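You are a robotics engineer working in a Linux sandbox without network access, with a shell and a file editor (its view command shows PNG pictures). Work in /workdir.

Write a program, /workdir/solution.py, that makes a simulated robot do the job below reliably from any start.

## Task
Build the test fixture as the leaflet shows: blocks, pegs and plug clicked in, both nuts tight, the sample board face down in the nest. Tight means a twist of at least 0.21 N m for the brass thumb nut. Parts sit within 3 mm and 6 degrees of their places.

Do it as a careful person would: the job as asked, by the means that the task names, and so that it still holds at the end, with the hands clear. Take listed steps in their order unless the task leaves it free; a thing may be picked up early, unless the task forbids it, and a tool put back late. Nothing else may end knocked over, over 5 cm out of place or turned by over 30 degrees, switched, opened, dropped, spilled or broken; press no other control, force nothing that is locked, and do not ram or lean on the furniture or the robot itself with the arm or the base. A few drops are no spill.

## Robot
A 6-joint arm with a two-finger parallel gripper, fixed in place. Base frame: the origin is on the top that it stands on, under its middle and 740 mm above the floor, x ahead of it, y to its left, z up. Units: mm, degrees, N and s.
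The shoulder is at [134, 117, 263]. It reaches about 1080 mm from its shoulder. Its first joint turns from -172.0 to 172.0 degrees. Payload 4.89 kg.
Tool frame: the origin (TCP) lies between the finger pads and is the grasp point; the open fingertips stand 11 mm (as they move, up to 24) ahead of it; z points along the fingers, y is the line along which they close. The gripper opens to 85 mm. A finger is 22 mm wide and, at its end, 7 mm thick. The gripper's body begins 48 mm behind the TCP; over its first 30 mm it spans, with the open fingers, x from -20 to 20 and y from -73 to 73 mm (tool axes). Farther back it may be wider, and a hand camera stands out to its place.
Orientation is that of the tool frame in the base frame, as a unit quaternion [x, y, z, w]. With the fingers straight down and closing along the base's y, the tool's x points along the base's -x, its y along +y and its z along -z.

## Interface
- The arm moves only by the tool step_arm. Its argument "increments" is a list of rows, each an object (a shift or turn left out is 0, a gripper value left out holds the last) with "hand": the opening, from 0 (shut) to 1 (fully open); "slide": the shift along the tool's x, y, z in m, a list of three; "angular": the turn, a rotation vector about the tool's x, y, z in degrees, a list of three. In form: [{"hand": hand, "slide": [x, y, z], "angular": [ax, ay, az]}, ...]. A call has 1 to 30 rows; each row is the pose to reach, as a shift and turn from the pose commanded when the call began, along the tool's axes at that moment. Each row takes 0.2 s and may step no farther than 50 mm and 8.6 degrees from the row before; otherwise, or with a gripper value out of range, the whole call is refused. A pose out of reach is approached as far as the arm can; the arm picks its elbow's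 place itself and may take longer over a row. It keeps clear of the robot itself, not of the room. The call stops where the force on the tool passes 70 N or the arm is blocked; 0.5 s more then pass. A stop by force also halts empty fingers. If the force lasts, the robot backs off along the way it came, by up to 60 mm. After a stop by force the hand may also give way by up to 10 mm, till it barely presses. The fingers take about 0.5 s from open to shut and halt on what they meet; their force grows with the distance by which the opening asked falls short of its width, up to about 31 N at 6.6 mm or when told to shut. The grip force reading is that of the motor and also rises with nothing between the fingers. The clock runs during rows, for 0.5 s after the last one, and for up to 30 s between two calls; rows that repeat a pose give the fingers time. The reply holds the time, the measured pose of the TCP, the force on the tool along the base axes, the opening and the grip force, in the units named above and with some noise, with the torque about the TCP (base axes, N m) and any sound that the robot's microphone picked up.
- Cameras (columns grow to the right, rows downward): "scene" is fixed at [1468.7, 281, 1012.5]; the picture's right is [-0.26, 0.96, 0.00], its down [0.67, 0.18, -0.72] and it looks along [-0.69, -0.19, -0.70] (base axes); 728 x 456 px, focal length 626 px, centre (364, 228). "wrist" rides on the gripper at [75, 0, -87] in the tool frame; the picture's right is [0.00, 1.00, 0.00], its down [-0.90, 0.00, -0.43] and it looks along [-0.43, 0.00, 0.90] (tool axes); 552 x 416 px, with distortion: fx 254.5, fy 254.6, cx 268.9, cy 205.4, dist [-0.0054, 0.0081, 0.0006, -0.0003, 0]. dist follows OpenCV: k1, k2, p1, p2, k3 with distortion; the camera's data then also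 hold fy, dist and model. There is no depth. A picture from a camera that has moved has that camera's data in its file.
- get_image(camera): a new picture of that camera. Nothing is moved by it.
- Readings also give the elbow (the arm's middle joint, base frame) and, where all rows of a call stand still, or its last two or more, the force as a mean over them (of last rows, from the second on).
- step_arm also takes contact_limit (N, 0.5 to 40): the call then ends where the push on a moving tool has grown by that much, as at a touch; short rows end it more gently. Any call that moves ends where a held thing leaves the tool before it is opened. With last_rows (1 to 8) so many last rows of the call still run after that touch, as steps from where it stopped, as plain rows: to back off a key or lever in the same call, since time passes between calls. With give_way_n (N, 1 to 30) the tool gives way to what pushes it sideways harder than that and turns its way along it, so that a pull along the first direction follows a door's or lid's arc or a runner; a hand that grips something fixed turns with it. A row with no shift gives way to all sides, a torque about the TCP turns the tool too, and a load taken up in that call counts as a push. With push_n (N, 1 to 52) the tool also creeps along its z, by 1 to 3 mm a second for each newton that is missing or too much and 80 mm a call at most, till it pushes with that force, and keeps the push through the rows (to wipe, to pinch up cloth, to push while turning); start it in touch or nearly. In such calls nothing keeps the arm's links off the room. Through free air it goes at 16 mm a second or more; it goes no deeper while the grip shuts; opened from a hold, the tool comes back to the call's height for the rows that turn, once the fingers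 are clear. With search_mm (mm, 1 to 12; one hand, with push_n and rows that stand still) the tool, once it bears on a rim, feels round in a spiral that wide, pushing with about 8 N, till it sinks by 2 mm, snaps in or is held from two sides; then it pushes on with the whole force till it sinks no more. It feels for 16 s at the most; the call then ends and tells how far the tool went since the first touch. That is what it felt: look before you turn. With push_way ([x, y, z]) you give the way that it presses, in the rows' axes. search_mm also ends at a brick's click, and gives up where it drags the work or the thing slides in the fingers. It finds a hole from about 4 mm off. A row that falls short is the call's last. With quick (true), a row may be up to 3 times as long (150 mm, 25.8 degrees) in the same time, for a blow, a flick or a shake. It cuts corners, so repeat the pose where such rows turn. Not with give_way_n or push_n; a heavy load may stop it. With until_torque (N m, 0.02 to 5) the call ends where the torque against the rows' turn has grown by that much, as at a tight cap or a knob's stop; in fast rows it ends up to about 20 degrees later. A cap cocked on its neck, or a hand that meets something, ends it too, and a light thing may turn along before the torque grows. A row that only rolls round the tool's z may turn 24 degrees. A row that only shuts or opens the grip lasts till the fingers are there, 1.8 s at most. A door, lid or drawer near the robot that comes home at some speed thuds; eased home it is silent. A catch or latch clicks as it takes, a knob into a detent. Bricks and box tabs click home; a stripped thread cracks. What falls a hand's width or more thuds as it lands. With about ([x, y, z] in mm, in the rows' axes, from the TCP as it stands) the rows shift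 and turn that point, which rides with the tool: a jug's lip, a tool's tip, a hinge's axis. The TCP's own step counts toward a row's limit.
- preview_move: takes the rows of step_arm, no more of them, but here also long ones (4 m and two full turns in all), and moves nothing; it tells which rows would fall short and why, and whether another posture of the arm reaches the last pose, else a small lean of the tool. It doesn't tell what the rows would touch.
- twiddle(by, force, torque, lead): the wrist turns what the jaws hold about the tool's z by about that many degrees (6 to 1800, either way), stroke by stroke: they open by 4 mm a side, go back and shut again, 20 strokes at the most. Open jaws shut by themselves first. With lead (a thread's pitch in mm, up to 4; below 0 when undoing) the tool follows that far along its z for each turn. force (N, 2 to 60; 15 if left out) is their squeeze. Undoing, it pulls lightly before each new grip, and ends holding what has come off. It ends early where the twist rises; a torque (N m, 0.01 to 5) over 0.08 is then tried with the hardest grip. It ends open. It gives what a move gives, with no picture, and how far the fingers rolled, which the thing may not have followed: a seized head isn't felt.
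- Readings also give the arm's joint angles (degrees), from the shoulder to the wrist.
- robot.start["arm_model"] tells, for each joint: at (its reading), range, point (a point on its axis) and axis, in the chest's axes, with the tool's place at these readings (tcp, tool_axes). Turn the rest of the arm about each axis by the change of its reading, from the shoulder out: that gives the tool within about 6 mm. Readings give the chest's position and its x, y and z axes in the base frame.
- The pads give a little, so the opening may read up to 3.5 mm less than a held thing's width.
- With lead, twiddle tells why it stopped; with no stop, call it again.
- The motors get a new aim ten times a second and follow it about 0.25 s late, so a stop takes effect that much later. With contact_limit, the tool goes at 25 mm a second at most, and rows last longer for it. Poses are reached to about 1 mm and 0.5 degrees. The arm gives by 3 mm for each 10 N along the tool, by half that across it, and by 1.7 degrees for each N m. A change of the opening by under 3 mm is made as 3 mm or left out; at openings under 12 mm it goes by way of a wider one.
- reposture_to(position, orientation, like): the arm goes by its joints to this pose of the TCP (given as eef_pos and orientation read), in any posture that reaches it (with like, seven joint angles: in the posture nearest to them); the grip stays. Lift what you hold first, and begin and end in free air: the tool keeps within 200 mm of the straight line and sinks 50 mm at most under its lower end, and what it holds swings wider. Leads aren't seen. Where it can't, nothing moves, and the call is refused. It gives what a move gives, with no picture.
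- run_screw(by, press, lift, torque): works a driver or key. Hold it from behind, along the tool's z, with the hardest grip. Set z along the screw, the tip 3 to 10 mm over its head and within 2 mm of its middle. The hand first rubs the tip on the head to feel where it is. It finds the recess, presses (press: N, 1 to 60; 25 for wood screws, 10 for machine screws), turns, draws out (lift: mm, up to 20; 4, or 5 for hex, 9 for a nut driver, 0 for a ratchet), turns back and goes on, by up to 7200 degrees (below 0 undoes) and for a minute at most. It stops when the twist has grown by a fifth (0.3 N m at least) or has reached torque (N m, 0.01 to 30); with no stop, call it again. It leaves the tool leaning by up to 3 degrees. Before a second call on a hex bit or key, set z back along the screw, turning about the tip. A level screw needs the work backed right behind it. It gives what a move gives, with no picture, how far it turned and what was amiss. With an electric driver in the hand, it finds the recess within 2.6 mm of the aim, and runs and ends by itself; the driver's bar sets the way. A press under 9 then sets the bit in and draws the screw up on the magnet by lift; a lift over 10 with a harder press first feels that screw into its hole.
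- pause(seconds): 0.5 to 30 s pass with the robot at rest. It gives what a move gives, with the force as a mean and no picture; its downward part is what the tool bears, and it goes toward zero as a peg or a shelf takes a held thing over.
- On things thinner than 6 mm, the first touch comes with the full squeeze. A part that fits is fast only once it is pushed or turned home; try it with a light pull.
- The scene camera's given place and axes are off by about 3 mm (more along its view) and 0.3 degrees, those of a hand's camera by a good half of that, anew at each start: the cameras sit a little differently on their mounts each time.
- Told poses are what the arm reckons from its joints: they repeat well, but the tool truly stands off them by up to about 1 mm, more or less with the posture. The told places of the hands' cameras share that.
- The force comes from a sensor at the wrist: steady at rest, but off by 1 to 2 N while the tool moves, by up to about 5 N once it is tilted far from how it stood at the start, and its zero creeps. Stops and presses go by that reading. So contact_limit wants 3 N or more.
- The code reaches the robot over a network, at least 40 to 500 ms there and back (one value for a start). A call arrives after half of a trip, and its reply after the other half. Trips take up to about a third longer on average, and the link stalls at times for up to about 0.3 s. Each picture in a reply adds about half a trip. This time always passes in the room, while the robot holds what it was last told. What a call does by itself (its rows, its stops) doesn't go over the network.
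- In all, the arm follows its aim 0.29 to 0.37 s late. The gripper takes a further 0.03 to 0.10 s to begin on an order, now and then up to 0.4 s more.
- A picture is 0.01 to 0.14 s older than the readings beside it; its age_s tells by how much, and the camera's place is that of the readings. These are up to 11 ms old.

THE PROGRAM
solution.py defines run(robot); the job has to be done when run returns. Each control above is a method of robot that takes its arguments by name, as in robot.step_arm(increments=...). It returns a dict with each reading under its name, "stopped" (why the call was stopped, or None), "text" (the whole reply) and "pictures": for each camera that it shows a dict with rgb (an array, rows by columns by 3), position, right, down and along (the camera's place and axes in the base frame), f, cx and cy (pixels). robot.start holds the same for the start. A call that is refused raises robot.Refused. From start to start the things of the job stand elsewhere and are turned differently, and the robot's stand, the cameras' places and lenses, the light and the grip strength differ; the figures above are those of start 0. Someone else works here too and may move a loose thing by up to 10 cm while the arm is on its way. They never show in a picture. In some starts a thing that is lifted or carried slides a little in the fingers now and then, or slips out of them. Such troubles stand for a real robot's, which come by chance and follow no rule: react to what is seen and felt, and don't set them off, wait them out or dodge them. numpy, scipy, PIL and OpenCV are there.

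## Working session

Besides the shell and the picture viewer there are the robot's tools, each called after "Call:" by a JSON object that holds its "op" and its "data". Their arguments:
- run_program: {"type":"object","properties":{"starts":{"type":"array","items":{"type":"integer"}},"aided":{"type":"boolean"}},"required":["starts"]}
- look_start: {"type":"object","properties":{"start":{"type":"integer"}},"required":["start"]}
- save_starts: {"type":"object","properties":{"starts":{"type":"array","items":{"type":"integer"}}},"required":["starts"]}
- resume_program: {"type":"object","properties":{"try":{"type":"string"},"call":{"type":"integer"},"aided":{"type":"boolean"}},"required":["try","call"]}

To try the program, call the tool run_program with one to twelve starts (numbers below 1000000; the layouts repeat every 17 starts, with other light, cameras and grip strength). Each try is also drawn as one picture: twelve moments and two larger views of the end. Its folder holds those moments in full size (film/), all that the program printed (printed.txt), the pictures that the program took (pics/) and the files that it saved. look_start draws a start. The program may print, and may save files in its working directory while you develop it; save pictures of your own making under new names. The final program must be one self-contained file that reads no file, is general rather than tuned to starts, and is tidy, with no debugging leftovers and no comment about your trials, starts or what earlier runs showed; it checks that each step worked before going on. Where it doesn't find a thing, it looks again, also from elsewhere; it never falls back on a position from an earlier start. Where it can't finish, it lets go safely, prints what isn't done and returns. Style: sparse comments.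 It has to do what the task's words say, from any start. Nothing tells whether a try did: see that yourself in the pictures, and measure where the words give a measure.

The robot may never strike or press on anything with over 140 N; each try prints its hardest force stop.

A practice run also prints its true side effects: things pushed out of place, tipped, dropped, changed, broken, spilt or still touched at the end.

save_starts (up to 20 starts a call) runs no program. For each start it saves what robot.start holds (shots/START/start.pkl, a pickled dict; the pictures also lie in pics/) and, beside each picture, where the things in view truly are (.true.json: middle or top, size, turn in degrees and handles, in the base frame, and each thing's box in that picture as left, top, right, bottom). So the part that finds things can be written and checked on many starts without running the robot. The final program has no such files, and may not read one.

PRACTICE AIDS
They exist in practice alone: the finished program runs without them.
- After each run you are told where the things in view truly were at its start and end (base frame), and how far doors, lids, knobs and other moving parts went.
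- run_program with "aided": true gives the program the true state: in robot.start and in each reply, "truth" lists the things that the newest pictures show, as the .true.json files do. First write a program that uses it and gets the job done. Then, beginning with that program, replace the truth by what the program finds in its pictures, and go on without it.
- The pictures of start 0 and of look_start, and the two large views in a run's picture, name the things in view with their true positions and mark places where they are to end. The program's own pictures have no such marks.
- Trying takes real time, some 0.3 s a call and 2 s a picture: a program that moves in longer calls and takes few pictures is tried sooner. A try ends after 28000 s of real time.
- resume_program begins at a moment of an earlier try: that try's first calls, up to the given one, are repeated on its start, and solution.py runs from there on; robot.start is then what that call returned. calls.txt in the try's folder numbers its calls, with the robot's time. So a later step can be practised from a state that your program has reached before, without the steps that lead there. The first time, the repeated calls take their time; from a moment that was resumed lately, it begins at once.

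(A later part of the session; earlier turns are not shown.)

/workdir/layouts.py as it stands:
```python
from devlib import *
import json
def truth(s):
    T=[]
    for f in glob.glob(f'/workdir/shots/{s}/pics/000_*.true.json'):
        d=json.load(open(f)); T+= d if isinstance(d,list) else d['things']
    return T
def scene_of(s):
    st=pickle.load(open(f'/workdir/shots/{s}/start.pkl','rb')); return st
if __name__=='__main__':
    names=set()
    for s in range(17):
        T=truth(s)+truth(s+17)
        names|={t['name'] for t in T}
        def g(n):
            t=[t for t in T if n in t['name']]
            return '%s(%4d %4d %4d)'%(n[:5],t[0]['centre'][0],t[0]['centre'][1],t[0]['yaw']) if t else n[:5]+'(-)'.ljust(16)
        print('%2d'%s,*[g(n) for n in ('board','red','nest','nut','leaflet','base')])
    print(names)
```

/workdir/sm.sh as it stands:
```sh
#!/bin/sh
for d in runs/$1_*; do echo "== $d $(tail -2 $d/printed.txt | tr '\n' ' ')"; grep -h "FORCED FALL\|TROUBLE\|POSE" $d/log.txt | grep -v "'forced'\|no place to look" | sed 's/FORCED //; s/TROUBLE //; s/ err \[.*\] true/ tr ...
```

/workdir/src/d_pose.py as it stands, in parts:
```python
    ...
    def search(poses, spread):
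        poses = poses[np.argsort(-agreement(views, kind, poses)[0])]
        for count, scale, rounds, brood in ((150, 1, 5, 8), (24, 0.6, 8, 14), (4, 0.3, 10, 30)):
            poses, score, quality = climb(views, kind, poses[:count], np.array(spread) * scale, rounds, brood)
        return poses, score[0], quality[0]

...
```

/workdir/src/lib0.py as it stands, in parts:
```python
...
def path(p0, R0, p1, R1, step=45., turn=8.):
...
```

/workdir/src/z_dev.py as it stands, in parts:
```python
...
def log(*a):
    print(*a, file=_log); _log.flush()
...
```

Call:
{"op": "run_program", "data": {"starts": [103,123,124,125,126,127,130,131,132,133], "aided": true}}

```text
start 103: the program ran to its end; ended at 1438 s after 500 calls; force stops 0; side effects: none; picture: runs/055_start103/film.png
truly, at the start (base frame, mm): nest plate middle [286.0, -156.0, 16.0], turned 87.0 degrees; green spring middle [441.0, -330.0, 19.0], turned 92.0 degrees; green spring middle [440.0, -290.0, 19.0], turned 92.0 degrees; green spring middle [439.0, -250.0, 19.0], turned 92.0 degrees; green spring middle [438.0, -210.0, 19.0], turned 92.0 degrees; sample board middle [262.0, -733.0, 19.0], turned 4.0 degrees; red probe block middle [390.0, -760.0, 23.0], turned 113.0 degrees; yellow probe block middle [360.0, -690.0, 23.0], turned 113.0 degrees; blue probe block middle [420.0, -830.0, 23.0], turned 113.0 degrees; coil coupler middle [405.0, -795.0, 19.0], turned 113.0 degrees; brass thumb nut middle [486.0, -161.0, 21.0], turned 92.0 degrees; brass thumb nut middle [436.0, -163.0, 21.0], turned 92.0 degrees; white guide peg middle [491.0, -328.0, 18.0], turned 92.0 degrees; white guide peg middle [490.0, -288.0, 18.0], turned 92.0 degrees; white guide peg middle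 [489.0, -248.0, 18.0], turned 92.0 degrees; white guide peg middle [488.0, -208.0, 18.0], turned 92.0 degrees
truly, at the end (base frame, mm): nest plate middle [319.0, -480.0, 72.0], turned 90.0 degrees; green spring middle [370.0, -560.0, 45.0], turned 100.0 degrees; sample board middle [319.0, -480.0, 71.0], turned -179.0 degrees; blue probe block middle [320.0, -475.0, 43.0], turned 91.0 degrees; brass thumb nut middle [370.0, -560.0, 73.0], turned 50.0 degrees; brass thumb nut middle [270.0, -400.0, 73.0], turned 65.0 degrees; white guide peg middle [284.0, -510.0, 71.0], turned 1.0 degrees; white guide peg middle [355.0, -510.0, 71.0], turned 180.0 degrees; white guide peg middle [301.0, -450.0, 71.0], turned -180.0 degrees; white guide peg middle [355.0, -450.0, 71.0], turned 90.0 degrees; coding plug middle [320.0, -356.0, 47.0], turned 91.0 degrees; leaflet middle [86.0, -538.0, 133.0], turned 97.0 degrees; spring holder middle [464.0, -244.0, 7.0], turned 92.0 degrees; sample rest middle [262.0, -733.0, 7.0], turned 94.0 degrees; probe block holder middle [390.0, -760.0, 7.0], turned 113.0 degrees
The fixture is built.

start 123: the program ran to its end; ended at 1268 s after 409 calls; force stops 0; side effects: fx nut0 on the floor; picture: runs/055_start123/film.png
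truly, at the start (base frame, mm): nest plate middle [668.0, 387.0, 16.0], turned 20.0 degrees; green spring middle [734.0, 172.0, 19.0], turned 46.0 degrees; green spring middle [761.0, 201.0, 19.0], turned 46.0 degrees; green spring middle [789.0, 230.0, 19.0], turned 46.0 degrees; green spring middle [817.0, 259.0, 19.0], turned 46.0 degrees; sample board middle [253.0, -132.0, 19.0], turned -77.0 degrees; red probe block middle [353.0, -232.0, 23.0], turned 34.0 degrees; yellow probe block middle [416.0, -190.0, 23.0], turned 34.0 degrees; blue probe block middle [290.0, -275.0, 23.0], turned 34.0 degrees; coil coupler middle [322.0, -254.0, 19.0], turned 34.0 degrees; brass thumb nut middle [885.0, 258.0, 21.0], turned 46.0 degrees; brass thumb nut middle [849.0, 293.0, 21.0], turned 46.0 degrees; white guide peg middle [770.0, 137.0, 18.0], turned 46.0 degrees; white guide peg middle [798.0, 166.0, 18.0], turned 46.0 degrees; white guide peg middle [825.0, 195.0, 18.0], turned 46.0 degrees; white guide peg middle [853.0, 224.0, 18.0], turned 46.0 degrees
truly, at the end (base frame, mm): nest plate middle [452.0, 71.0, 72.0], turned 45.0 degrees; green spring middle [360.0, 49.0, 45.0], turned 45.0 degrees; green spring middle [474.0, 163.0, 45.0], turned 45.0 degrees; sample board middle [554.0, -12.0, 5.0], turned 164.0 degrees; red probe block middle [432.0, 50.0, 43.0], turned 45.0 degrees; yellow probe block middle [444.0, 62.0, 43.0], turned 45.0 degrees; blue probe block middle [456.0, 74.0, 43.0], turned 45.0 degrees; brass thumb nut middle [849.0, 293.0, 21.0], turned 46.0 degrees; white guide peg middle [770.0, 137.0, 18.0], turned 46.0 degrees; white guide peg middle [798.0, 166.0, 18.0], turned 46.0 degrees; white guide peg middle [825.0, 195.0, 18.0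], turned 46.0 degrees; white guide peg middle [853.0, 224.0, 18.0], turned 46.0 degrees; coding plug middle [385.0, -211.0, 27.0], turned 34.0 degrees; leaflet middle [261.0, 269.0, 133.0], turned 63.0 degrees
Stopped: the nut 1 cannot be found.
Not fitted: plug, peg 1, peg 2, peg 3, peg 4, nut 1, nut 2, board

start 124: the program ran to its end; ended at 351 s after 120 calls; force stops 0; side effects: fx yellow on the floor; picture: runs/055_start124/film.png
truly, at the start (base frame, mm): nest plate middle [654.0, 379.0, 16.0], turned 73.0 degrees; green spring middle [662.0, 114.0, 19.0], turned 43.0 degrees; green spring middle [691.0, 141.0, 19.0], turned 43.0 degrees; green spring middle [720.0, 169.0, 19.0], turned 43.0 degrees; green spring middle [749.0, 196.0, 19.0], turned 43.0 degrees; sample board middle [227.0, -99.0, 19.0], turned -40.0 degrees; red probe block middle [437.0, -157.0, 23.0], turned 39.0 degrees; yellow probe block middle [496.0, -109.0, 23.0], turned 39.0 degrees; blue probe block middle [378.0, -205.0, 23.0], turned 39.0 degrees; coil coupler middle [407.0, -181.0, 19.0], turned 39.0 degrees; brass thumb nut middle [818.0, 191.0, 21.0], turned 43.0 degrees; brass thumb nut middle [784.0, 228.0, 21.0], turned 43.0 degrees; white guide peg middle [696.0, 77.0, 18.0], turned 43.0 degrees; white guide peg middle [725.0, 105.0, 18.0], turned 43.0 degrees; white guide peg middle [754.0, 132.0, 18.0], turned 43.0 degrees; white guide peg middle [783.0, 159.0, 18.0], turned 43.0 degrees
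truly, at the end (base frame, mm): nest plate middle [654.0, 379.0, 16.0], turned 73.0 degrees; green spring middle [662.0, 114.0, 19.0], turned 43.0 degrees; green spring middle [691.0, 141.0, 19.0], turned 43.0 degrees; green spring middle [720.0, 169.0, 19.0], turned 43.0 degrees; green spring middle [749.0, 196.0, 19.0], turned 43.0 degrees; sample board middle [597.0, 32.0, 5.0], turned 164.0 degrees; red probe block middle [432.0, 50.0, 43.0], turned 45.0 degrees; blue probe block middle [378.0, -205.0, 23.0], turned 39.0 degrees; coil coupler middle [407.0, -181.0, 19.0], turned 39.0 degrees; brass thumb nut middle [818.0, 191.0, 21.0], turned 43.0 degrees; brass thumb nut middle [784.0, 228.0, 21.0], turned 43.0 degrees; white guide peg middle [696.0, 77.0, 18.0], turned 43.0 degrees; white guide peg middle [725.0, 105.0, 18.0], turned 43.0 degrees; white guide peg middle [754.0, 132.0, 18.0], turned 43.0 degrees; white guide peg middle [783.0, 159.0, 18.0], turned 43.0 degrees; coding plug middle [466.0, -133.0, 27.0], turned 39.0 degrees
Stopped: the yellow cannot be found.
Not fitted: blue, coupler, plug, yellow, spring 1, spring 2, spring 3, spring 4, peg 1, peg 2, peg 3, peg 4, nut 1, nut 2, plate, board

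start 125: the program ran to its end; ended at 1814 s after 590 calls; force stops 0; side effects: none; picture: runs/055_start125/film.png
truly, at the start (base frame, mm): nest plate middle [681.0, 356.0, 16.0], turned 49.0 degrees; green spring middle [717.0, 222.0, 19.0], turned 46.0 degrees; green spring middle [745.0, 251.0, 19.0], turned 46.0 degrees; green spring middle [772.0, 280.0, 19.0], turned 46.0 degrees; green spring middle [800.0, 309.0, 19.0], turned 46.0 degrees; sample board middle [293.0, -42.0, 19.0], turned -57.0 degrees; red probe block middle [401.0, -138.0, 23.0], turned 34.0 degrees; yellow probe block middle [464.0, -96.0, 23.0], turned 34.0 degrees; blue probe block middle [339.0, -181.0, 23.0], turned 34.0 degrees; coil coupler middle [370.0, -159.0, 19.0], turned 34.0 degrees; brass thumb nut middle [868.0, 308.0, 21.0], turned 46.0 degrees; brass thumb nut middle [832.0, 343.0, 21.0], turned 46.0 degrees; white guide peg middle [753.0, 187.0, 18.0], turned 46.0 degrees; white guide peg middle [781.0, 216.0, 18.0], turned 46.0 degrees; white guide peg middle [808.0, 245.0, 18.0], turned 46.0 degrees; white guide peg middle [836.0, 274.0, 18.0], turned 46.0 degrees
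truly, at the end (base frame, mm): nest plate middle [452.0, 70.0, 72.0], turned 45.0 degrees; green spring middle [360.0, 50.0, 45.0], turned 15.0 degrees; green spring middle [544.0, 92.0, 45.0], turned 45.0 degrees; green spring middle [474.0, 163.0, 45.0], turned -42.0 degrees; sample board middle [452.0, 71.0, 71.0], turned 135.0 degrees; brass thumb nut middle [431.0, -21.0, 73.0], turned 22.0 degrees; brass thumb nut middle [474.0, 163.0, 73.0], turned 19.0 degrees; white guide peg middle [406.0, 74.0, 71.0], turned 45.0 degrees; white guide peg middle [456.0, 24.0, 71.0], turned -135.0 degrees; white guide peg middle [461.0, 105.0, 71.0], turned 135.0 degrees; white guide peg middle [499.0, 66.0, 71.0], turned 45.0 degrees; coding plug middle [540.0, 158.0, 47.0], turned -135.0 degrees; leaflet middle [281.0, 243.0, 133.0], turned 55.0 degrees
The fixture is built.

start 126: the program ran to its end; ended at 938 s after 267 calls; force stops 0; side effects: fx coupler on the floor; picture: runs/055_start126/film.png
truly, at the start (base frame, mm): nest plate middle [605.0, 309.0, 16.0], turned 24.0 degrees; green spring middle [701.0, 197.0, 19.0], turned 43.0 degrees; green spring middle [730.0, 224.0, 19.0], turned 43.0 degrees; green spring middle [759.0, 252.0, 19.0], turned 43.0 degrees; green spring middle [789.0, 279.0, 19.0], turned 43.0 degrees; sample board middle [288.0, -7.0, 19.0], turned -54.0 degrees; red probe block middle [370.0, -177.0, 23.0], turned 46.0 degrees; yellow probe block middle [424.0, -123.0, 23.0], turned 46.0 degrees; blue probe block middle [317.0, -231.0, 23.0], turned 46.0 degrees; coil coupler middle [344.0, -204.0, 19.0], turned 46.0 degrees; brass thumb nut middle [857.0, 275.0, 21.0], turned 43.0 degrees; brass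 thumb nut middle [823.0, 311.0, 21.0], turned 43.0 degrees; white guide peg middle [735.0, 161.0, 18.0], turned 43.0 degrees; white guide peg middle [764.0, 188.0, 18.0], turned 43.0 degrees; white guide peg middle [794.0, 215.0, 18.0], turned 43.0 degrees; white guide peg middle [823.0, 243.0, 18.0], turned 43.0 degrees
truly, at the end (base frame, mm): nest plate middle [605.0, 309.0, 16.0], turned 24.0 degrees; green spring middle [701.0, 197.0, 19.0], turned 43.0 degrees; green spring middle [730.0, 224.0, 19.0], turned 43.0 degrees; green spring middle [759.0, 252.0, 19.0], turned 43.0 degrees; green spring middle [789.0, 279.0, 19.0], turned 43.0 degrees; sample board middle [554.0, -12.0, 5.0], turned 164.0 degrees; red probe block middle [432.0, 50.0, 43.0], turned 45.0 degrees; yellow probe block middle [444.0, 62.0, 43.0], turned 45.0 degrees; blue probe block middle [456.0, 74.0, 43.0], turned 45.0 degrees; brass thumb nut middle [857.0, 275.0, 21.0], turned 43.0 degrees; brass thumb nut middle [823.0, 311.0, 21.0], turned 43.0 degrees; white guide peg middle [735.0, 161.0, 18.0], turned 43.0 degrees; white guide peg middle [764.0, 188.0, 18.0], turned 43.0 degrees; white guide peg middle [794.0, 215.0, 18.0], turned 43.0 degrees; white guide peg middle [823.0, 243.0, 18.0], turned 43.0 degrees; coding plug middle [411.0, -136.0, 22.0], turned -135.0 degrees
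Stopped: the coupler cannot be found.
Not fitted: coupler, plug, spring 1, spring 2, spring 3, spring 4, peg 1, peg 2, peg 3, peg 4, nut 1, nut 2, plate, board

start 127: the program ran to its end; ended at 1351 s after 519 calls; force stops 0; side effects: none; picture: runs/055_start127/film.png
truly, at the start (base frame, mm): nest plate middle [259.0, -206.0, 16.0], turned 99.0 degrees; green spring middle [425.0, -308.0, 19.0], turned 94.0 degrees; green spring middle [423.0, -268.0, 19.0], turned 94.0 degrees; green spring middle [420.0, -229.0, 19.0], turned 94.0 degrees; green spring middle [417.0, -189.0, 19.0], turned 94.0 degrees; sample board middle [157.0, -648.0, 19.0], turned -7.0 degrees; red probe block middle [367.0, -779.0, 23.0], turned 90.0 degrees; yellow probe block middle [367.0, -703.0, 23.0], turned 90.0 degrees; blue probe block middle [367.0, -855.0, 23.0], turned 90.0 degrees; coil coupler middle [367.0, -817.0, 19.0], turned 90.0 degrees; brass thumb nut middle [463.0, -138.0, 21.0], turned 94.0 degrees; brass thumb nut middle [414.0, -142.0, 21.0], turned 94.0 degrees; white guide peg middle [475.0, -305.0, 18.0], turned 94.0 degrees; white guide peg middle [473.0, -265.0, 18.0], turned 94.0 degrees; white guide peg middle [470.0, -225.0, 18.0], turned 94.0 degrees; white guide peg middle [467.0, -185.0, 18.0], turned 94.0 degrees
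truly, at the end (base frame, mm): nest plate middle [320.0, -480.0, 72.0], turned 90.0 degrees; sample board middle [321.0, -480.0, 71.0], turned 180.0 degrees; brass thumb nut middle [370.0, -560.0, 73.0], turned 61.0 degrees; brass thumb nut middle [270.0, -400.0, 73.0], turned 67.0 degrees; white guide peg middle [284.0, -510.0, 71.0], turned 89.0 degrees; white guide peg middle [356.0, -511.0, 71.0], turned -90.0 degrees; white guide peg middle [301.0, -450.0, 71.0], turned 0.0 degrees; white guide peg middle [356.0, -451.0, 71.0], turned 0.0 degrees; coding plug middle [320.0, -356.0, 47.0], turned 91.0 degrees; sample rest middle [157.0, -648.0, 7.0], turned 83.0 degrees; leaflet middle [4.0, -494.0, 133.0], turned 88.0 degrees; spring holder middle [444.0, -222.0, 7.0], turned 94.0 degrees; probe block holder middle [367.0, -779.0, 7.0], turned 90.0 degrees
The fixture is built.

start 130: the program ran to its end; ended at 1572 s after 528 calls; force stops 0; side effects: none; picture: runs/055_start130/film.png
truly, at the start (base frame, mm): nest plate middle [306.0, -174.0, 16.0], turned 97.0 degrees; green spring middle [436.0, -335.0, 19.0], turned 92.0 degrees; green spring middle [435.0, -295.0, 19.0], turned 92.0 degrees; green spring middle [433.0, -255.0, 19.0], turned 92.0 degrees; green spring middle [432.0, -215.0, 19.0], turned 92.0 degrees; sample board middle [240.0, -713.0, 19.0], turned 10.0 degrees; red probe block middle [367.0, -775.0, 23.0], turned 99.0 degrees; yellow probe block middle [355.0, -700.0, 23.0], turned 99.0 degrees; blue probe block middle [379.0, -850.0, 23.0], turned 99.0 degrees; coil coupler middle [373.0, -812.0, 19.0], turned 99.0 degrees; brass thumb nut middle [481.0, -166.0, 21.0], turned 92.0 degrees;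 brass thumb nut middle [431.0, -168.0, 21.0], turned 92.0 degrees; white guide peg middle [486.0, -333.0, 18.0], turned 92.0 degrees; white guide peg middle [485.0, -293.0, 18.0], turned 92.0 degrees; white guide peg middle [483.0, -253.0, 18.0], turned 92.0 degrees; white guide peg middle [482.0, -213.0, 18.0], turned 92.0 degrees
truly, at the end (base frame, mm): nest plate middle [321.0, -480.0, 72.0], turned 90.0 degrees; green spring middle [370.0, -401.0, 45.0], turned 84.0 degrees; green spring middle [269.0, -400.0, 45.0], turned 90.0 degrees; sample board middle [471.0, -515.0, 5.0], turned -29.0 degrees; red probe block middle [320.0, -509.0, 43.0], turned 90.0 degrees; yellow probe block middle [320.0, -492.0, 43.0], turned -90.0 degrees; blue probe block middle [320.0, -475.0, 43.0], turned 90.0 degrees; brass thumb nut middle [370.0, -560.0, 73.0], turned 17.0 degrees; brass thumb nut middle [270.0, -400.0, 73.0], turned 105.0 degrees; white guide peg middle [309.0, -501.0, 60.0], turned 90.0 degrees; white guide peg middle [485.0, -293.0, 18.0], turned 92.0 degrees; white guide peg middle [483.0, -253.0, 18.0], turned 92.0 degrees; white guide peg middle [482.0, -213.0, 18.0], turned 92.0 degrees; coding plug middle [361.0, -737.0, 27.0], turned 99.0 degrees; leaflet middle [61.0, -604.0, 133.0], turned 98.0 degrees; sample rest middle [240.0, -713.0, 7.0], turned 100.0 degrees
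Stopped: the peg 1 could not be fitted.
Not fitted: plug, peg 1, peg 2, peg 3, peg 4, board

start 131: the program ran to its end; ended at 1470 s after 554 calls; force stops 0; side effects: none; picture: runs/055_start131/film.png
truly, at the start (base frame, mm): nest plate middle [651.0, 398.0, 16.0], turned 50.0 degrees; green spring middle [711.0, 247.0, 19.0], turned 27.0 degrees; green spring middle [746.0, 265.0, 19.0], turned 27.0 degrees; green spring middle [782.0, 283.0, 19.0], turned 27.0 degrees; green spring middle [818.0, 301.0, 19.0], turned 27.0 degrees; sample board middle [271.0, -79.0, 19.0], turned -61.0 degrees; red probe block middle [393.0, -177.0, 23.0], turned 64.0 degrees; yellow probe block middle [427.0, -109.0, 23.0], turned 64.0 degrees; blue probe block middle [359.0, -245.0, 23.0], turned 64.0 degrees; coil coupler middle [376.0, -211.0, 19.0], turned 64.0 degrees; brass thumb nut middle [882.0, 277.0, 21.0], turned 27.0 degrees; brass thumb nut middle [860.0, 322.0, 21.0], turned 27.0 degrees; white guide peg middle [733.0, 202.0, 18.0], turned 27.0 degrees; white guide peg middle [769.0, 220.0, 18.0], turned 27.0 degrees; white guide peg middle [805.0, 238.0, 18.0], turned 27.0 degrees; white guide peg middle [840.0, 256.0, 18.0], turned 27.0 degrees
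truly, at the end (base frame, mm): nest plate middle [452.0, 70.0, 72.0], turned 45.0 degrees; green spring middle [361.0, 49.0, 45.0], turned 45.0 degrees; green spring middle [544.0, 92.0, 45.0], turned 17.0 degrees; green spring middle [474.0, 163.0, 45.0], turned 7.0 degrees; sample board middle [453.0, 70.0, 71.0], turned 135.0 degrees; brass thumb nut middle [431.0, -21.0, 73.0], turned 21.0 degrees; brass thumb nut middle [474.0, 163.0, 73.0], turned 89.0 degrees; white guide peg middle [406.0, 74.0, 71.0], turned -135.0 degrees; white guide peg middle [456.0, 24.0, 71.0], turned 135.0 degrees; white guide peg middle [460.0, 105.0, 71.0], turned 45.0 degrees; white guide peg middle [499.0, 66.0, 71.0], turned -45.0 degrees; coding plug middle [540.0, 158.0, 47.0], turned 45.0 degrees; leaflet middle [314.0, 249.0, 133.0], turned 55.0 degrees
The fixture is built.

start 132: the program ran to its end; ended at 1221 s after 549 calls; force stops 0; side effects: none; picture: runs/055_start132/film.png
truly, at the start (base frame, mm): nest plate middle [674.0, 328.0, 16.0], turned 30.0 degrees; green spring middle [703.0, 166.0, 19.0], turned 47.0 degrees; green spring middle [730.0, 195.0, 19.0], turned 47.0 degrees; green spring middle [758.0, 224.0, 19.0], turned 47.0 degrees; green spring middle [785.0, 254.0, 19.0], turned 47.0 degrees; sample board middle [323.0, -110.0, 19.0], turned -83.0 degrees; red probe block middle [357.0, -249.0, 23.0], turned 40.0 degrees; yellow probe block middle [416.0, -200.0, 23.0], turned 40.0 degrees; blue probe block middle [299.0, -298.0, 23.0], turned 40.0 degrees; coil coupler middle [328.0, -273.0, 19.0], turned 40.0 degrees; brass thumb nut middle [854.0, 254.0, 21.0], turned 47.0 degrees; brass thumb nut middle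 [817.0, 288.0, 21.0], turned 47.0 degrees; white guide peg middle [740.0, 132.0, 18.0], turned 47.0 degrees; white guide peg middle [767.0, 161.0, 18.0], turned 47.0 degrees; white guide peg middle [794.0, 190.0, 18.0], turned 47.0 degrees; white guide peg middle [822.0, 219.0, 18.0], turned 47.0 degrees
truly, at the end (base frame, mm): nest plate middle [452.0, 70.0, 72.0], turned 45.0 degrees; green spring middle [361.0, 50.0, 45.0], turned 54.0 degrees; green spring middle [474.0, 163.0, 45.0], turned 45.0 degrees; sample board middle [453.0, 70.0, 71.0], turned 135.0 degrees; brass thumb nut middle [431.0, -21.0, 73.0], turned -70.0 degrees; brass thumb nut middle [474.0, 163.0, 73.0], turned 44.0 degrees; white guide peg middle [406.0, 74.0, 71.0], turned -45.0 degrees; white guide peg middle [456.0, 24.0, 71.0], turned -135.0 degrees; white guide peg middle [460.0, 104.0, 71.0], turned 135.0 degrees; white guide peg middle [499.0, 66.0, 71.0], turned -45.0 degrees; coding plug middle [540.0, 158.0, 47.0], turned 45.0 degrees; leaflet middle [312.0, 210.0, 133.0], turned 48.0 degrees
The fixture is built.

start 133: the program ran to its end; ended at 1410 s after 448 calls; force stops 0; side effects: fx nut0 on the floor; picture: runs/055_start133/film.png
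truly, at the start (base frame, mm): nest plate middle [632.0, 394.0, 16.0], turned 60.0 degrees; green spring middle [650.0, 205.0, 19.0], turned 25.0 degrees; green spring middle [686.0, 222.0, 19.0], turned 25.0 degrees; green spring middle [723.0, 239.0, 19.0], turned 25.0 degrees; green spring middle [759.0, 256.0, 19.0], turned 25.0 degrees; sample board middle [251.0, -43.0, 19.0], turned -39.0 degrees; red probe block middle [331.0, -139.0, 23.0], turned 38.0 degrees; yellow probe block middle [391.0, -92.0, 23.0], turned 38.0 degrees; blue probe block middle [271.0, -186.0, 23.0], turned 38.0 degrees; coil coupler middle [301.0, -163.0, 19.0], turned 38.0 degrees; brass thumb nut middle [823.0, 231.0, 21.0], turned 25.0 degrees; brass thumb nut middle [801.0, 276.0, 21.0], turned 25.0 degrees; white guide peg middle [671.0, 160.0, 18.0], turned 25.0 degrees; white guide peg middle [707.0, 177.0, 18.0], turned 25.0 degrees; white guide peg middle [744.0, 194.0, 18.0], turned 25.0 degrees; white guide peg middle [780.0, 211.0, 18.0], turned 25.0 degrees
truly, at the end (base frame, mm): nest plate middle [453.0, 70.0, 72.0], turned 45.0 degrees; green spring middle [361.0, 49.0, 45.0], turned 45.0 degrees; green spring middle [474.0, 163.0, 45.0], turned 45.0 degrees; sample board middle [554.0, -11.0, 5.0], turned 164.0 degrees; red probe block middle [432.0, 50.0, 43.0], turned 45.0 degrees; yellow probe block middle [444.0, 62.0, 43.0], turned 45.0 degrees; blue probe block middle [456.0, 74.0, 43.0], turned 45.0 degrees; brass thumb nut middle [801.0, 276.0, 21.0], turned 25.0 degrees; white guide peg middle [671.0, 160.0, 18.0], turned 25.0 degrees; white guide peg middle [707.0, 177.0, 18.0], turned 25.0 degrees; white guide peg middle [744.0, 194.0, 18.0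], turned 25.0 degrees; white guide peg middle [780.0, 211.0, 18.0], turned 25.0 degrees; coding plug middle [361.0, -116.0, 27.0], turned 38.0 degrees; leaflet middle [291.0, 273.0, 133.0], turned 52.0 degrees
Stopped: the nut 1 cannot be found.
Not fitted: plug, peg 1, peg 2, peg 3, peg 4, nut 1, nut 2, board
```

```bash
cd /workdir && ./sm.sh 055 100 | sed "s/Cramped ('no room to take the [a-z 0-9]*',) plan<fetch<regrasp|//g; s/Cramped ('no room to take the [a-z 0-9]*',) regrasp/CR/g" | cut -c1-1100; for s in 123 124 126 133; do echo "== $s"; grep -A4 "FORCED FALL" runs/055_start$s/log.txt | tail -5 | cut -c1-220; done
```

```text
== runs/055_start103 The fixture is built. 
FALL nut 1 0.41|POSE nut 3 q2.50 [ 489. -320.   20.] tilt 0 true tilt 0|POSE peg 3 q1.80 [ 492. -348.   20.] tilt 90 true tilt 90|Trouble ('no free way',) travel<look<look_round<locate|POSE peg 3 q2.04 [ 461. -643.   12.] tilt 0 true tilt 0|FALL peg 2 0.96|POSE peg 3 q1.80 [ 364. -504.   78.] tilt 0 true tilt 0|FALL plug 0.76|POSE plug 3 q2.01 [ 333. -410.   87.] tilt 0 None|FALL board 0.97|POSE board 3 q0.81 [ 330. -485.   71.] tilt 175 true tilt 163|POSE board 3 q0.50 [ 406. -552.   -2.] tilt 110 true tilt 163|POSE board 3 q0.62 [ 303. -604.    1.] tilt 112 true tilt 163|POSE board 3 q0.77 [ 395. -423.   29.] tilt 108 true tilt 163|POSE board 3 q1.11 [ 326. -475.   71.] tilt 175 true tilt 163|POSE board 2 q0.85 [ 330. -482.   71.] tilt 175 true tilt 180|POSE board 3 q2.02 [ 320. -478.   70.] tilt 180 true tilt 180|
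== runs/055_start123 Stopped: the nut 1 cannot be found. Not fitted: plug, peg 1, peg 2, peg 3, peg 4, nut 1, nut 2, board 
FALL spring 3 0.55|POSE spring 3 q2.78 [683. 146.  11.] tilt 0 true tilt 0|FALL nut 1 0.95|POSE nut 3 q1.33 [440.  64.  48.] tilt 90 true tilt 0|POSE nut 3 q1.47 [439.  63.  44.] tilt 101 true tilt 0|POSE nut 3 q1.59 [442.  62.  43.] tilt 96 true tilt 0|POSE nut 3 q0.19 [373. -23.  22.] tilt 125 true tilt 0|POSE nut 3 q2.14 [442.  60.  45.] tilt 89 true tilt 0|POSE nut 3 q1.67 [441.  61.  44.] tilt 97 true tilt 0|POSE nut 3 q1.92 [441.  61.  48.] tilt 90 true tilt 0|POSE nut 3 q1.57 [436.  65.  43.] tilt 97 true tilt 0|POSE nut 3 q1.38 [441.  62.  48.] tilt 90 true tilt 0|POSE nut 3 q1.85 [443.  59.  48.] tilt 90 true tilt 0|POSE nut 3 q1.92 [448.  63.  49.] tilt 96 true tilt 0|POSE nut 3 q0.28 [372. -24.  19.] tilt 124 true tilt 0|POSE nut 3 q2.12 [441.  61.  48.] tilt 90 true tilt 0|POSE nut 3 q1.98 [436.  66.  42.] tilt 91 true tilt 0|POSE nut 3 q1.61 [439.  62.  44.] tilt 98 true tilt 0|POSE nut 3 q1.53 [445.  66.  48.] tilt 90 true tilt 0|Trouble ('out of reach',) travel<look<overview<survey<locate|POSE nut 3 q1.56 [439.  63.  44.] tilt 99 true tilt 0|POSE nut 3 q1.49 [448.  63.
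== runs/055_start124 Stopped: the yellow cannot be found. Not fitted: blue, coupler, plug, yellow, spring 1, spring 2, spring 3, spring 4, peg 1, peg 2, peg 3, peg 4, nut 1, nut 2, plate, board 
FALL yellow 0.43|Trouble ('out of reach',) travel<look<overview<survey<locate|Stuck ('the yellow cannot be found',) locate|
== runs/055_start125 The fixture is built. 
FALL coupler 0.42|POSE coupler 3 q1.88 [516. -61.  12.] tilt 180 true tilt 180|POSE coupler 3 q0.89 [648. 250.   1.] tilt 87 true tilt 90|POSE coupler 3 q0.95 [674. 246.  -3.] tilt 116 true tilt 90|POSE coupler 3 q1.91 [637. 165.  10.] tilt 90 true tilt 90|POSE coupler 3 q1.89 [549. 254.  12.] tilt 0 true tilt 0|FALL spring 4 0.92|POSE spring 3 q2.30 [501. 191.  42.] tilt 90 true tilt 90|POSE spring 3 q2.77 [669.  90.  11.] tilt 0 true tilt 180|FALL peg 3 0.83|POSE peg 3 q0.85 [528. 118.  81.] tilt 55 true tilt 0|POSE peg 3 q0.69 [522. 104.  55.] tilt 11 true tilt 0|POSE peg 3 q0.10 [477. 171.  46.] tilt 180 true tilt 0|POSE peg 3 q0.36 [508. 129.  50.] tilt 152 true tilt 0|POSE peg 3 q2.36 [524. 117.  78.] tilt 0 true tilt 0|FALL plug 0.83|POSE plug 3 q2.05 [568. 208.  10.] tilt 89 None|POSE plug 3 q2.72 [691. 112.  21.] tilt 0 None|FALL board 0.91|POSE board 3 q1.66 [453.  74.  64.] tilt 171 true tilt 180|CR|CR|POSE board 3 q1.93 [452.  72.  70.] tilt 180 true tilt 180|
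== runs/055_start126 Stopped: the coupler cannot be found. Not fitted: coupler, plug, spring 1, spring 2, spring 3, spring 4, peg 1, peg 2, peg 3, peg 4, nut 1, nut 2, plate, board 
FALL red 0.43|POSE red 3 q2.32 [411. -92.  31.] tilt 0 true tilt 0|Lost ('it left the fingers',) travel<carry<click_in|POSE coupler 3 q0.45 [347. -19.   5.] tilt 93 true tilt 90|POSE coupler 3 q0.96 [649. 317.  21.] tilt 100 true tilt 90|POSE coupler 3 q0.61 [570. 273.  20.] tilt 118 true tilt 90|POSE coupler 3 q1.10 [602. 285.  -3.] tilt 108 true tilt 90|POSE coupler 3 q0.27 [309.  48.  16.] tilt 100 true tilt 90|POSE coupler 3 q0.39 [350. -19.  10.] tilt 90 true tilt 90|POSE coupler 3 q0.64 [ 340. -355.    8.] tilt 8 true tilt 90|POSE coupler 3 q1.04 [680. 385.   3.] tilt 100 true tilt 90|POSE coupler 3 q0.87 [558. 213.   1.] tilt 110 true tilt 90|POSE coupler 3 q0.71 [574. 275.  16.] tilt 106 true tilt 90|Trouble ('out of reach',) travel<look<overview<survey<locate|POSE coupler 3 q0.64 [574. 274.  17.] tilt 106 true tilt 90|POSE coupler 3 q1.12 [601. 286.  -1.] tilt 107 true tilt 90|POSE coupler 3 q0.64 [645. 338.  32.] tilt 98 true tilt 90|POSE coupler 3 q0.60 [555. 312.  20.] tilt 90 true tilt 90|Stuck ('the coupler cannot be found',) locate|
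== runs/055_start127 The fixture is built. 
FALL blue 0.94|POSE blue 3 q1.53 [ 322. -497.   63.] tilt 23 true tilt 19|POSE blue 3 q2.37 [ 261. -673.   17.] tilt 0 true tilt 0|FALL coupler 0.59|POSE coupler 3 q1.92 [ 358. -617.   12.] tilt 0 true tilt 0|FALL spring 1 0.57|POSE spring 3 q2.24 [ 412. -451.   11.] tilt 0 true tilt 0|FALL peg 1 0.73|POSE peg 3 q1.93 [ 359. -457.   78.] tilt 0 true tilt 0|FALL plug 0.96|POSE plug 3 q2.58 [ 329. -356.   54.] tilt 27 None|POSE plug 3 q2.66 [ 261. -674.   21.] tilt 0 None|
== runs/055_start130 Stopped: the peg 1 could not be fitted. Not fitted: plug, peg 1, peg 2, peg 3, peg 4, board 
FALL yellow 0.97|POSE yellow 3 q2.56 [ 319. -463.   40.] tilt 90 true tilt 90|POSE yellow 3 q2.71 [ 459. -402.   17.] tilt 0 true tilt 0|FALL spring 3 0.33|POSE spring 3 q2.82 [ 426. -279.   24.] tilt 0 true tilt 0|FALL nut 1 0.87|POSE nut 3 q2.82 [ 480. -442.    8.] tilt 180 true tilt 180|POSE nut 3 q2.60 [ 332. -130.   14.] tilt 90 true tilt 90|POSE nut 3 q3.39 [ 308. -222.    8.] tilt 0 true tilt 0|FALL peg 1 0.86|POSE peg 3 q1.59 [ 308. -505.   63.] tilt 96 true tilt 7|CR|CR|POSE peg 3 q2.07 [ 308. -502.   59.] tilt 4 true tilt 7|CR|CR|POSE peg 3 q2.12 [ 308. -501.   59.] tilt 6 true tilt 7|CR|CR|POSE peg 3 q1.70 [ 310. -502.   60.] tilt 16 true tilt 7|CR|CR|POSE peg 3 q2.02 [ 308. -502.   59.] tilt 6 true tilt 7|CR|CR|POSE peg 3 q2.11 [ 308. -501.   59.] tilt 6 true tilt 7|CR|CR|Trouble ('the peg 1 could not be fitted',) |
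== runs/055_start131 The fixture is built. 
Lost ('it left the fingers',) fetch<flip_board|POSE board 3 q1.93 [271. -78.  19.] tilt 0 true tilt 0|FALL board 0.66|POSE board 3 q1.50 [ 327. -146.   14.] tilt 9 true tilt 9|Lost ('it left the fingers',) travel<carry<click_in|POSE blue 3 q2.16 [ 474. -143.    6.] tilt 90 true tilt 90|POSE blue 3 q2.25 [671.  90.  17.] tilt 0 true tilt 0|Lost ('it left the fingers',) travel<carry<click_in|POSE blue 3 q2.22 [472. 104.  40.] tilt 90 true tilt 90|POSE blue 3 q2.31 [671.  90.  17.] tilt 0 true tilt 0|Lost ('it left the fingers',) travel<carry<lower|POSE spring 3 q2.80 [614.  76.  11.] tilt 0 true tilt 0|FALL spring 3 0.66|POSE spring 3 q2.73 [660. 150.  11.] tilt 0 true tilt 0|FALL nut 2 0.90|POSE nut 3 q2.74 [508. 191.  42.] tilt 0 true tilt 0|Lost ('it left the fingers',) fetch<click_in|POSE peg 3 q1.84 [770. 221.  18.] tilt 0 true tilt 0|
== runs/055_start132 The fixture is built. 
FALL coupler 0.82|POSE coupler 3 q1.89 [478.  -0.  46.] tilt 0 true tilt 0|FALL spring 1 0.69|POSE spring 3 q2.77 [533.  16.  11.] tilt 0 true tilt 0|Cramped ('no room to take the spring 1',) plan<fetch|POSE spring 3 q2.67 [ 479. -103.   11.] tilt 0 true tilt 0|Lost ('the plate was not gripped',) take<fetch|POSE plate 3 q2.66 [712. 401.  16.] tilt 0 true tilt 0|FALL nut 2 0.45|POSE nut 3 q3.10 [698. 224.   8.] tilt 0 true tilt 0|
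== runs/055_start133 Stopped: the nut 1 cannot be found. Not fitted: plug, peg 1, peg 2, peg 3, peg 4, nut 1, nut 2, board 
FALL yellow 0.39|POSE yellow 3 q1.91 [404. -51.  17.] tilt 0 true tilt 0|Cramped ('no room to take the yellow',) plan<fetch<click_in|Trouble ('something is in the way',) settle<take<fetch<regrasp|POSE yellow 3 q1.95 [404. -51.  17.] tilt 0 true tilt 0|Trouble ('something is in the way',) settle<take<fetch<regrasp|POSE yellow 3 q1.95 [404. -51.  17.] tilt 0 true tilt 0|POSE yellow 3 q2.54 [ 480. -101.   17.] tilt 0 true tilt 0|Lost ('it left the fingers',) travel<carry<screw_on|POSE nut 3 q-0.21 [568. 179.  17.] tilt 124 true tilt 0|POSE nut 3 q0.33 [594. 122.  -6.] tilt 64 true tilt 0|POSE nut 3 q0.44 [593. 117.  -6.] tilt 135 true tilt 0|POSE nut 3 q0.25 [579.  78.  12.] tilt 111 true tilt 0|POSE nut 3 q2.07 [446.  66.  50.] tilt 100 true tilt 0|POSE nut 3 q1.43 [437.  67.  43.] tilt 104 true tilt 0|POSE nut 3 q1.72 [436.  66.  42.] tilt 95 true tilt 0|POSE nut 3 q0.58 [433.  70.  31.] tilt 93 true tilt 0|POSE nut 3 q0.20 [524. 200.   7.] tilt 94 true tilt 0|POSE nut 3 q0.12 [568. 182.  18.] tilt 116 true tilt 0|POSE nut 3 q-0.52 [567. 185.   9.] tilt 59 true tilt 0|POSE nut 3 q0.28
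== 123
FORCED FALL nut 1 0.95
211 t474 order<screw_on 19  [464.0, -24.4, 133.1] F [0.6, -0.4, -1.3] tq [0.06, 0.07, -0.01] o 27.9 g 36.6 
212 t475 order<set_opening<screw_on 1  [464.1, -24.5, 133.1] F [0.5, -0.4, -1.1] tq [0.04, 0.06, 0.0] o 32.8 g 0.1 heard: thud, thud
TROUBLE Lost ('forced',) screw_on
213 t477 order<back_off<recover 6  [464.1, -24.8, 182.7] F [0.3, -0.1, -0.5] tq [0.02, 0.04, -0.01] o 32.8 g 0.0 heard: thud, thud, thud, thud
== 124
FORCED FALL yellow 0.43
75 t211 order<click_in 4  [479.9, -18.0, 113.6] F [-0.5, -0.3, -0.8] tq [0.02, -0.07, 0.01] o 44.1 g 32.3 
76 t213 order<set_opening<click_in 1  [480.0, -18.1, 113.5] F [-0.4, -0.1, -0.6] tq [0.01, -0.06, 0.02] o 48.9 g 0.1 
TROUBLE Lost ('forced',) click_in
77 t215 order<back_off<recover 6  [479.9, -18.0, 163.7] F [-0.3, 0.2, -1.3] tq [-0.06, -0.05, 0.0] o 48.9 g 0.0 heard: thud, thud
== 126
FORCED FALL red 0.43
59 t154 order<click_in 5  [411.0, -92.5, 151.0] F [-0.1, -0.1, 0.0] tq [0.02, -0.03, 0.0] o 43.9 g 25.1 
60 t155 order<set_opening<click_in 1  [411.4, -92.4, 151.3] F [0.0, -0.3, 0.0] tq [0.03, 0.0, 0.0] o 48.9 g 0.0 heard: thud
TROUBLE Lost ('forced',) click_in
61 t157 order<back_off<recover 6  [411.3, -92.6, 201.0] F [-0.2, 0.3, -0.2] tq [-0.06, -0.05, -0.01] o 48.9 g 0.1 
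== 133
FORCED FALL yellow 0.39
75 t176 order<click_in 3  [411.3, -56.6, 141.2] F [0.0, -0.8, -0.7] tq [0.1, -0.01, 0.02] o 44.0 g 37.1 
76 t178 order<set_opening<click_in 1  [411.3, -56.5, 141.3] F [-0.1, -0.7, -0.4] tq [0.09, -0.02, 0.0] o 48.8 g 0.0 heard: thud
TROUBLE Lost ('forced',) click_in
77 t180 order<back_off<recover 6  [411.0, -56.6, 190.9] F [-0.1, -0.1, -0.8] tq [0.01, -0.02, 0.01] o 48.8 g 0.1 
```

```bash
cd /workdir && python - <<'E'
import glob,re,os
n=0;rows=[]
for d in sorted(glob.glob('runs/0[2-5]*')):
    f=d+'/log.txt'
    if not os.path.exists(f): continue
    L=open(f).read().split('\n')
    if len(L)<300: continue
    n+=1
    for i,l in enumerate(L):
        if "it left the fingers" in l and 'TROUBLE' in l:
            p=re.search(r'\[([-\d., ]+)\] F',L[i-1])
            nxt=[x for x in L[i:i+400] if x.startswith('POSE')][:1]
            rows.append((d[5:],l.split(') ')[-1][:34],p and p.group(1),nxt and nxt[0][5:42]))
print(n,len(rows))
print('in fetch',sum(r[1].startswith('fetch') for r in rows))
for r in rows:
    if not r[1].startswith('fetch'): print(*r)
E
```

```text
112 57
in fetch 22
024_start16  817.5, 196.1, 96.1 []
024_start16  779.4, 234.7, 95.6 []
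026_start3 flip_board 526.3, -0.9, 103.2 board 3 q0.61 [505.  21.  39.] tilt 0
027_start4 travel<carry<click_in 471.8, -29.2, 114.9 peg 3 q0.65 [536.   9.   9.] tilt 45 
027_start7 travel<carry<lower<thread_on 626.6, 128.3, 155.0 spring 3 q0.97 [671. 161.  11.] tilt 
027_start7 travel<carry<click_in 491.9, -37.4, 165.4 plug 3 q0.91 [467. -79.  21.] tilt 0 
028_start0 travel<carry<click_in 494.8, -9.7, 165.9 plug 3 q2.53 [466. -55.  21.] tilt 0 
029_start10 travel<carry<set_down<regrasp 632.2, 234.4, 86.2 nut 3 q2.33 [652. 248.  14.] tilt 90 
030_start19 travel<carry<click_in 756.2, 197.1, 145.8 peg 3 q2.10 [786. 228.  25.] tilt 0 e
032_start103 travel<carry<lower<thread_on 423.3, -437.5, 124.0 spring 3 q2.28 [ 427. -302.   20.] ti
032_start103 travel<carry<screw_on 372.5, -297.9, 120.2 nut 3 q2.92 [ 255. -222.    8.] tilt 
032_start103 travel<turn_wrist_over<travel<carr 450.6, -413.3, 259.5 nut 3 q0.69 [ 426. -480.   48.] tilt 
032_start104 travel<carry<click_in 559.1, 122.1, 147.8 peg 3 q1.97 [623. 141.  12.] tilt 0 e
032_start110 travel<carry<click_in 320.8, -473.5, 95.8 blue 3 q2.26 [ 330. -523.   51.] tilt
034_start112 travel<carry<click_in 689.1, 83.2, 129.3 peg 3 q1.88 [715.  98.  12.] tilt 0 e
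034_start112 travel<carry<click_in 688.3, 85.7, 110.6 peg 3 q1.84 [705.  90.  12.] tilt 0 e
038_start212 travel<flip_board 473.9, -458.5, 117.3 board 3 q2.29 [ 485. -439.    5.] til
041_start100 travel<carry<click_in 649.8, 62.1, 119.2 peg 3 q1.74 [668.  64.  25.] tilt 0 e
041_start102 flip_board 523.5, -1.6, 118.0 board 3 q1.79 [544. -15.   5.] tilt 0
041_start111 travel<carry<lower<thread_on 558.2, 98.1, 138.7 spring 3 q2.58 [661. 134.   8.] tilt 
041_start113 travel<carry<click_in 321.9, -508.4, 106.7 red 3 q2.59 [ 327. -537.   51.] tilt 
043_start107 travel<carry<click_in 726.0, 127.5, 139.4 peg 3 q1.74 [681.  74.  20.] tilt 90 
043_start110 set_down<flip_board 318.6, -579.3, 144.4 board 3 q2.43 [ 316. -663.    9.] til
043_start112 click_in 722.9, 124.4, 153.3 peg 3 q1.30 [770. 151.  25.] tilt 0 e
053_start107 screw_on 737.5, 213.5, 121.7 nut 3 q2.68 [782. 227.  20.] tilt 0 e
053_start112 travel<carry<click_in 585.9, 89.0, 138.1 peg 3 q2.03 [647. 126.   7.] tilt 90 
053_start112 travel<carry<click_in 466.8, -77.1, 166.8 plug 3 q2.67 [ 442. -109.   21.] tilt
053_start118 flip_board 523.3, -2.4, 97.1 board 3 q1.81 [500.  21.  39.] tilt 0
053_start118 travel<carry<lower<thread_on 465.0, 56.1, 156.8 plate 3 q2.69 [550. 124.  55.] tilt 9
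053_start120 travel<carry<lower<lay_in_nest 364.8, -544.9, 154.6 board 3 q2.22 [ 400. -650.    8.] til
055_start126 travel<carry<click_in 413.7, -126.9, 150.5 coupler 3 q0.45 [347. -19.   5.] tilt
055_start131 travel<carry<click_in 458.4, -20.7, 142.7 blue 3 q2.16 [ 474. -143.    6.] tilt
055_start131 travel<carry<click_in 456.7, 74.8, 87.5 blue 3 q2.22 [472. 104.  40.] tilt 90
055_start131 travel<carry<lower<thread_on 570.6, 42.9, 147.7 spring 3 q2.80 [614.  76.  11.] tilt 
055_start133 travel<carry<screw_on 689.2, 60.2, 145.9 nut 3 q-0.21 [568. 179.  17.] tilt 12
```

```bash
cd /workdir && cat mock.py | head -80; ls runs/055_start131 | head -60 | tr '\n' ' '
```

```text
from layouts import *
BASES=pickle.load(open('/workdir/bases.pkl','rb'))
def layout(s):
    T=truth(s)+truth(s+17); at={}
    def g(n): return [t for t in T if n in t['name']]
    def P(t,dy=0,z=0): return flat(t['centre'][0],t['centre'][1],t['yaw']+dy,z)
    right=s in (1,8,11)
    at['base']=flat(320,-462,90) if right else flat(465,83,45)
    at['board']=P(g('board')[0],90,16)
    at['plate']=P(g('nest')[0])
    r,y=g('red')[0],g('yellow')[0]; d=np.subtract(y['centre'],r['centre'])
    at['block tray']=flat(*r['centre'][:2],np.degrees(np.arctan2(d[1],d[0])))
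    nuts=np.unique([t['centre'][:2] for t in g('nut')],axis=0); pegs=np.unique([t['centre'][:2] for t in g('peg')],axis=0); sp=np.unique([t['centre'][:2] for t in g('spring')],axis=0)
    yaw=g('nut')[0]['yaw']; m=nuts.mean(0); 
    best=None
    for a in (yaw,yaw+180):
        p=flat(*m,a)@shift(-82.5)
        e=np.abs(apply(inv(p),np.c_[sp,np.zeros(len(sp))])[:,1]-25).mean()+abs(apply(inv(p),np.c_[sp,np.zeros(len(sp))])[:,0].mean()+25)/10
        if best is None or e<best[0]: best=(e,p)
    at['spring tray']=best[1]
    return at
class Fake:
    class Refused(Exception): pass
    def __init__(self,pose): self.pose=pose; self.o=85; self.start=self.reply(); self.rows=0
    def reply(self,text='',stopped=None):
        return dict(eef_pos=list(self.pose[:3,3]),orientation=list(Rotation.from_matrix(self.pose[:3,:3]).as_quat()),opening=self.o,wrist_force=[0,0,0],torque=[0,0,0],text=text,stopped=stopped)
def job_for(s,at=None):
    j=Job(Fake(shift(450,0,340)@DOWN)); at=at or layout(s)
    j.at['base']=at['base']
    for n in ('board','plate','block tray','spring tray'): j.move_to(n,at[n])
    return j
def job_from(f):
    r=pickle.load(open(sorted(glob.glob(f))[0],'rb')); j=Job(Fake(r['tool'])); j.at.clear(); j.at.update(r['at']); j.in_tray=r['in_tray']; j.lens_error,j.tint=r['lens'],r['tint']; j.arm.opening=r['opening']
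    if r['held']: j.hold(r['held'],r['in_hand'])
    return j
def why(j,goal,o):
    A=j.arm; start=A.aim; cl=lambda p:j.room.clearance(p,o,A.load)
    print('ends',cl([start]),cl([goal]),inverse(start).round(),inverse(goal).round())
    for lift in (0,50,90,140,200,280):
        level=min(start[2,3],goal[2,3])+lift
        first,last=(raised(e,max(0,level-e[2,3])) for e in (start,goal))
        q0,q1=inverse(first),inverse(last); ac=A.sweep(q0,q1,0)
        print(lift,'minz %.0f/%.0f'%(min(p[2,3] for p in ac),level),cl(ac),cl(straight(start,first,25,8)),cl(straight(last,goal,25,8)),q0.round(),q1.round())
def V(f):
    v=loadv(sorted(glob.glob(f))[0]); v.correct(v.r['lens']); v.balance(v.r['tint'] if v.r['tint'] is not None else tint_of([v.rgb])); return v
_outline=outline
def outline_n(c,z,w,n=8):
    rows=[]
    for a,b in zip(np.array(c,float),np.roll(c,-1,axis=0)):
        L=norm(b-a)
        for t in np.linspace(.12,.88,n): rows.append([*(a+t*(b-a)),z,*((b-a)/L),0,0,0,-w])
    return np.array(rows)
def Vs(f): return [V(g) for g in sorted(glob.glob(f))]
def crop(v,models,P,half=70,sc=3):
    u=(v.project(np.array(P)[None])[0]*sc).astype(int); im=draw(v,models,sc,False); h=half*sc
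    im=cv2.copyMakeBorder(im,h,h,h,h,cv2.BORDER_CONSTANT); u=np.clip(u,0,(552*sc,416*sc)); return im[u[1]:u[1]+2*h,u[0]:u[0]+2*h]
001_look_.pkl 001_look_.png 002_clear_leaflet_.pkl 002_clear_leaflet_.png 003_look_.pkl 003_look_.png 004_look_.pkl 004_look_.png 005_look_.pkl 005_look_.png 006_look_.pkl 006_look_.png 007_look_.pkl 007_look_.png 008_fetch_.pkl 008_fetch_.png 009_look_.pkl 009_look_.png 010_look_.pkl 010_look_.png 011_look_.pkl 011_look_.png 012_fetch_.pkl 012_fetch_.png 013_look_.pkl 013_look_.png 014_look_.pkl 014_look_.png 015_look_.pkl 015_look_.png 016_look_.pkl 016_look_.png 017_look_.pkl 017_look_.png 018_look_.pkl 018_look_.png 019_fetch_.pkl 019_fetch_.png 020_set_down_board.pkl 020_set_down_board.png 021_flip_board_.pkl 021_flip_board_.png 022_look_.pkl 022_look_.png 023_fetch_.pkl 023_fetch_.png 024_click_in_red.pkl 024_click_in_red.png 025_fetch_.pkl 025_fetch_.png 026_click_in_yellow.pkl 026_click_in_yellow.png 027_fetch_.pkl 027_fetch_.png 028_look_.pkl 028_look_.png 029_look_.pkl 029_look_.png 030_look_.pkl 030_look_.png 
```

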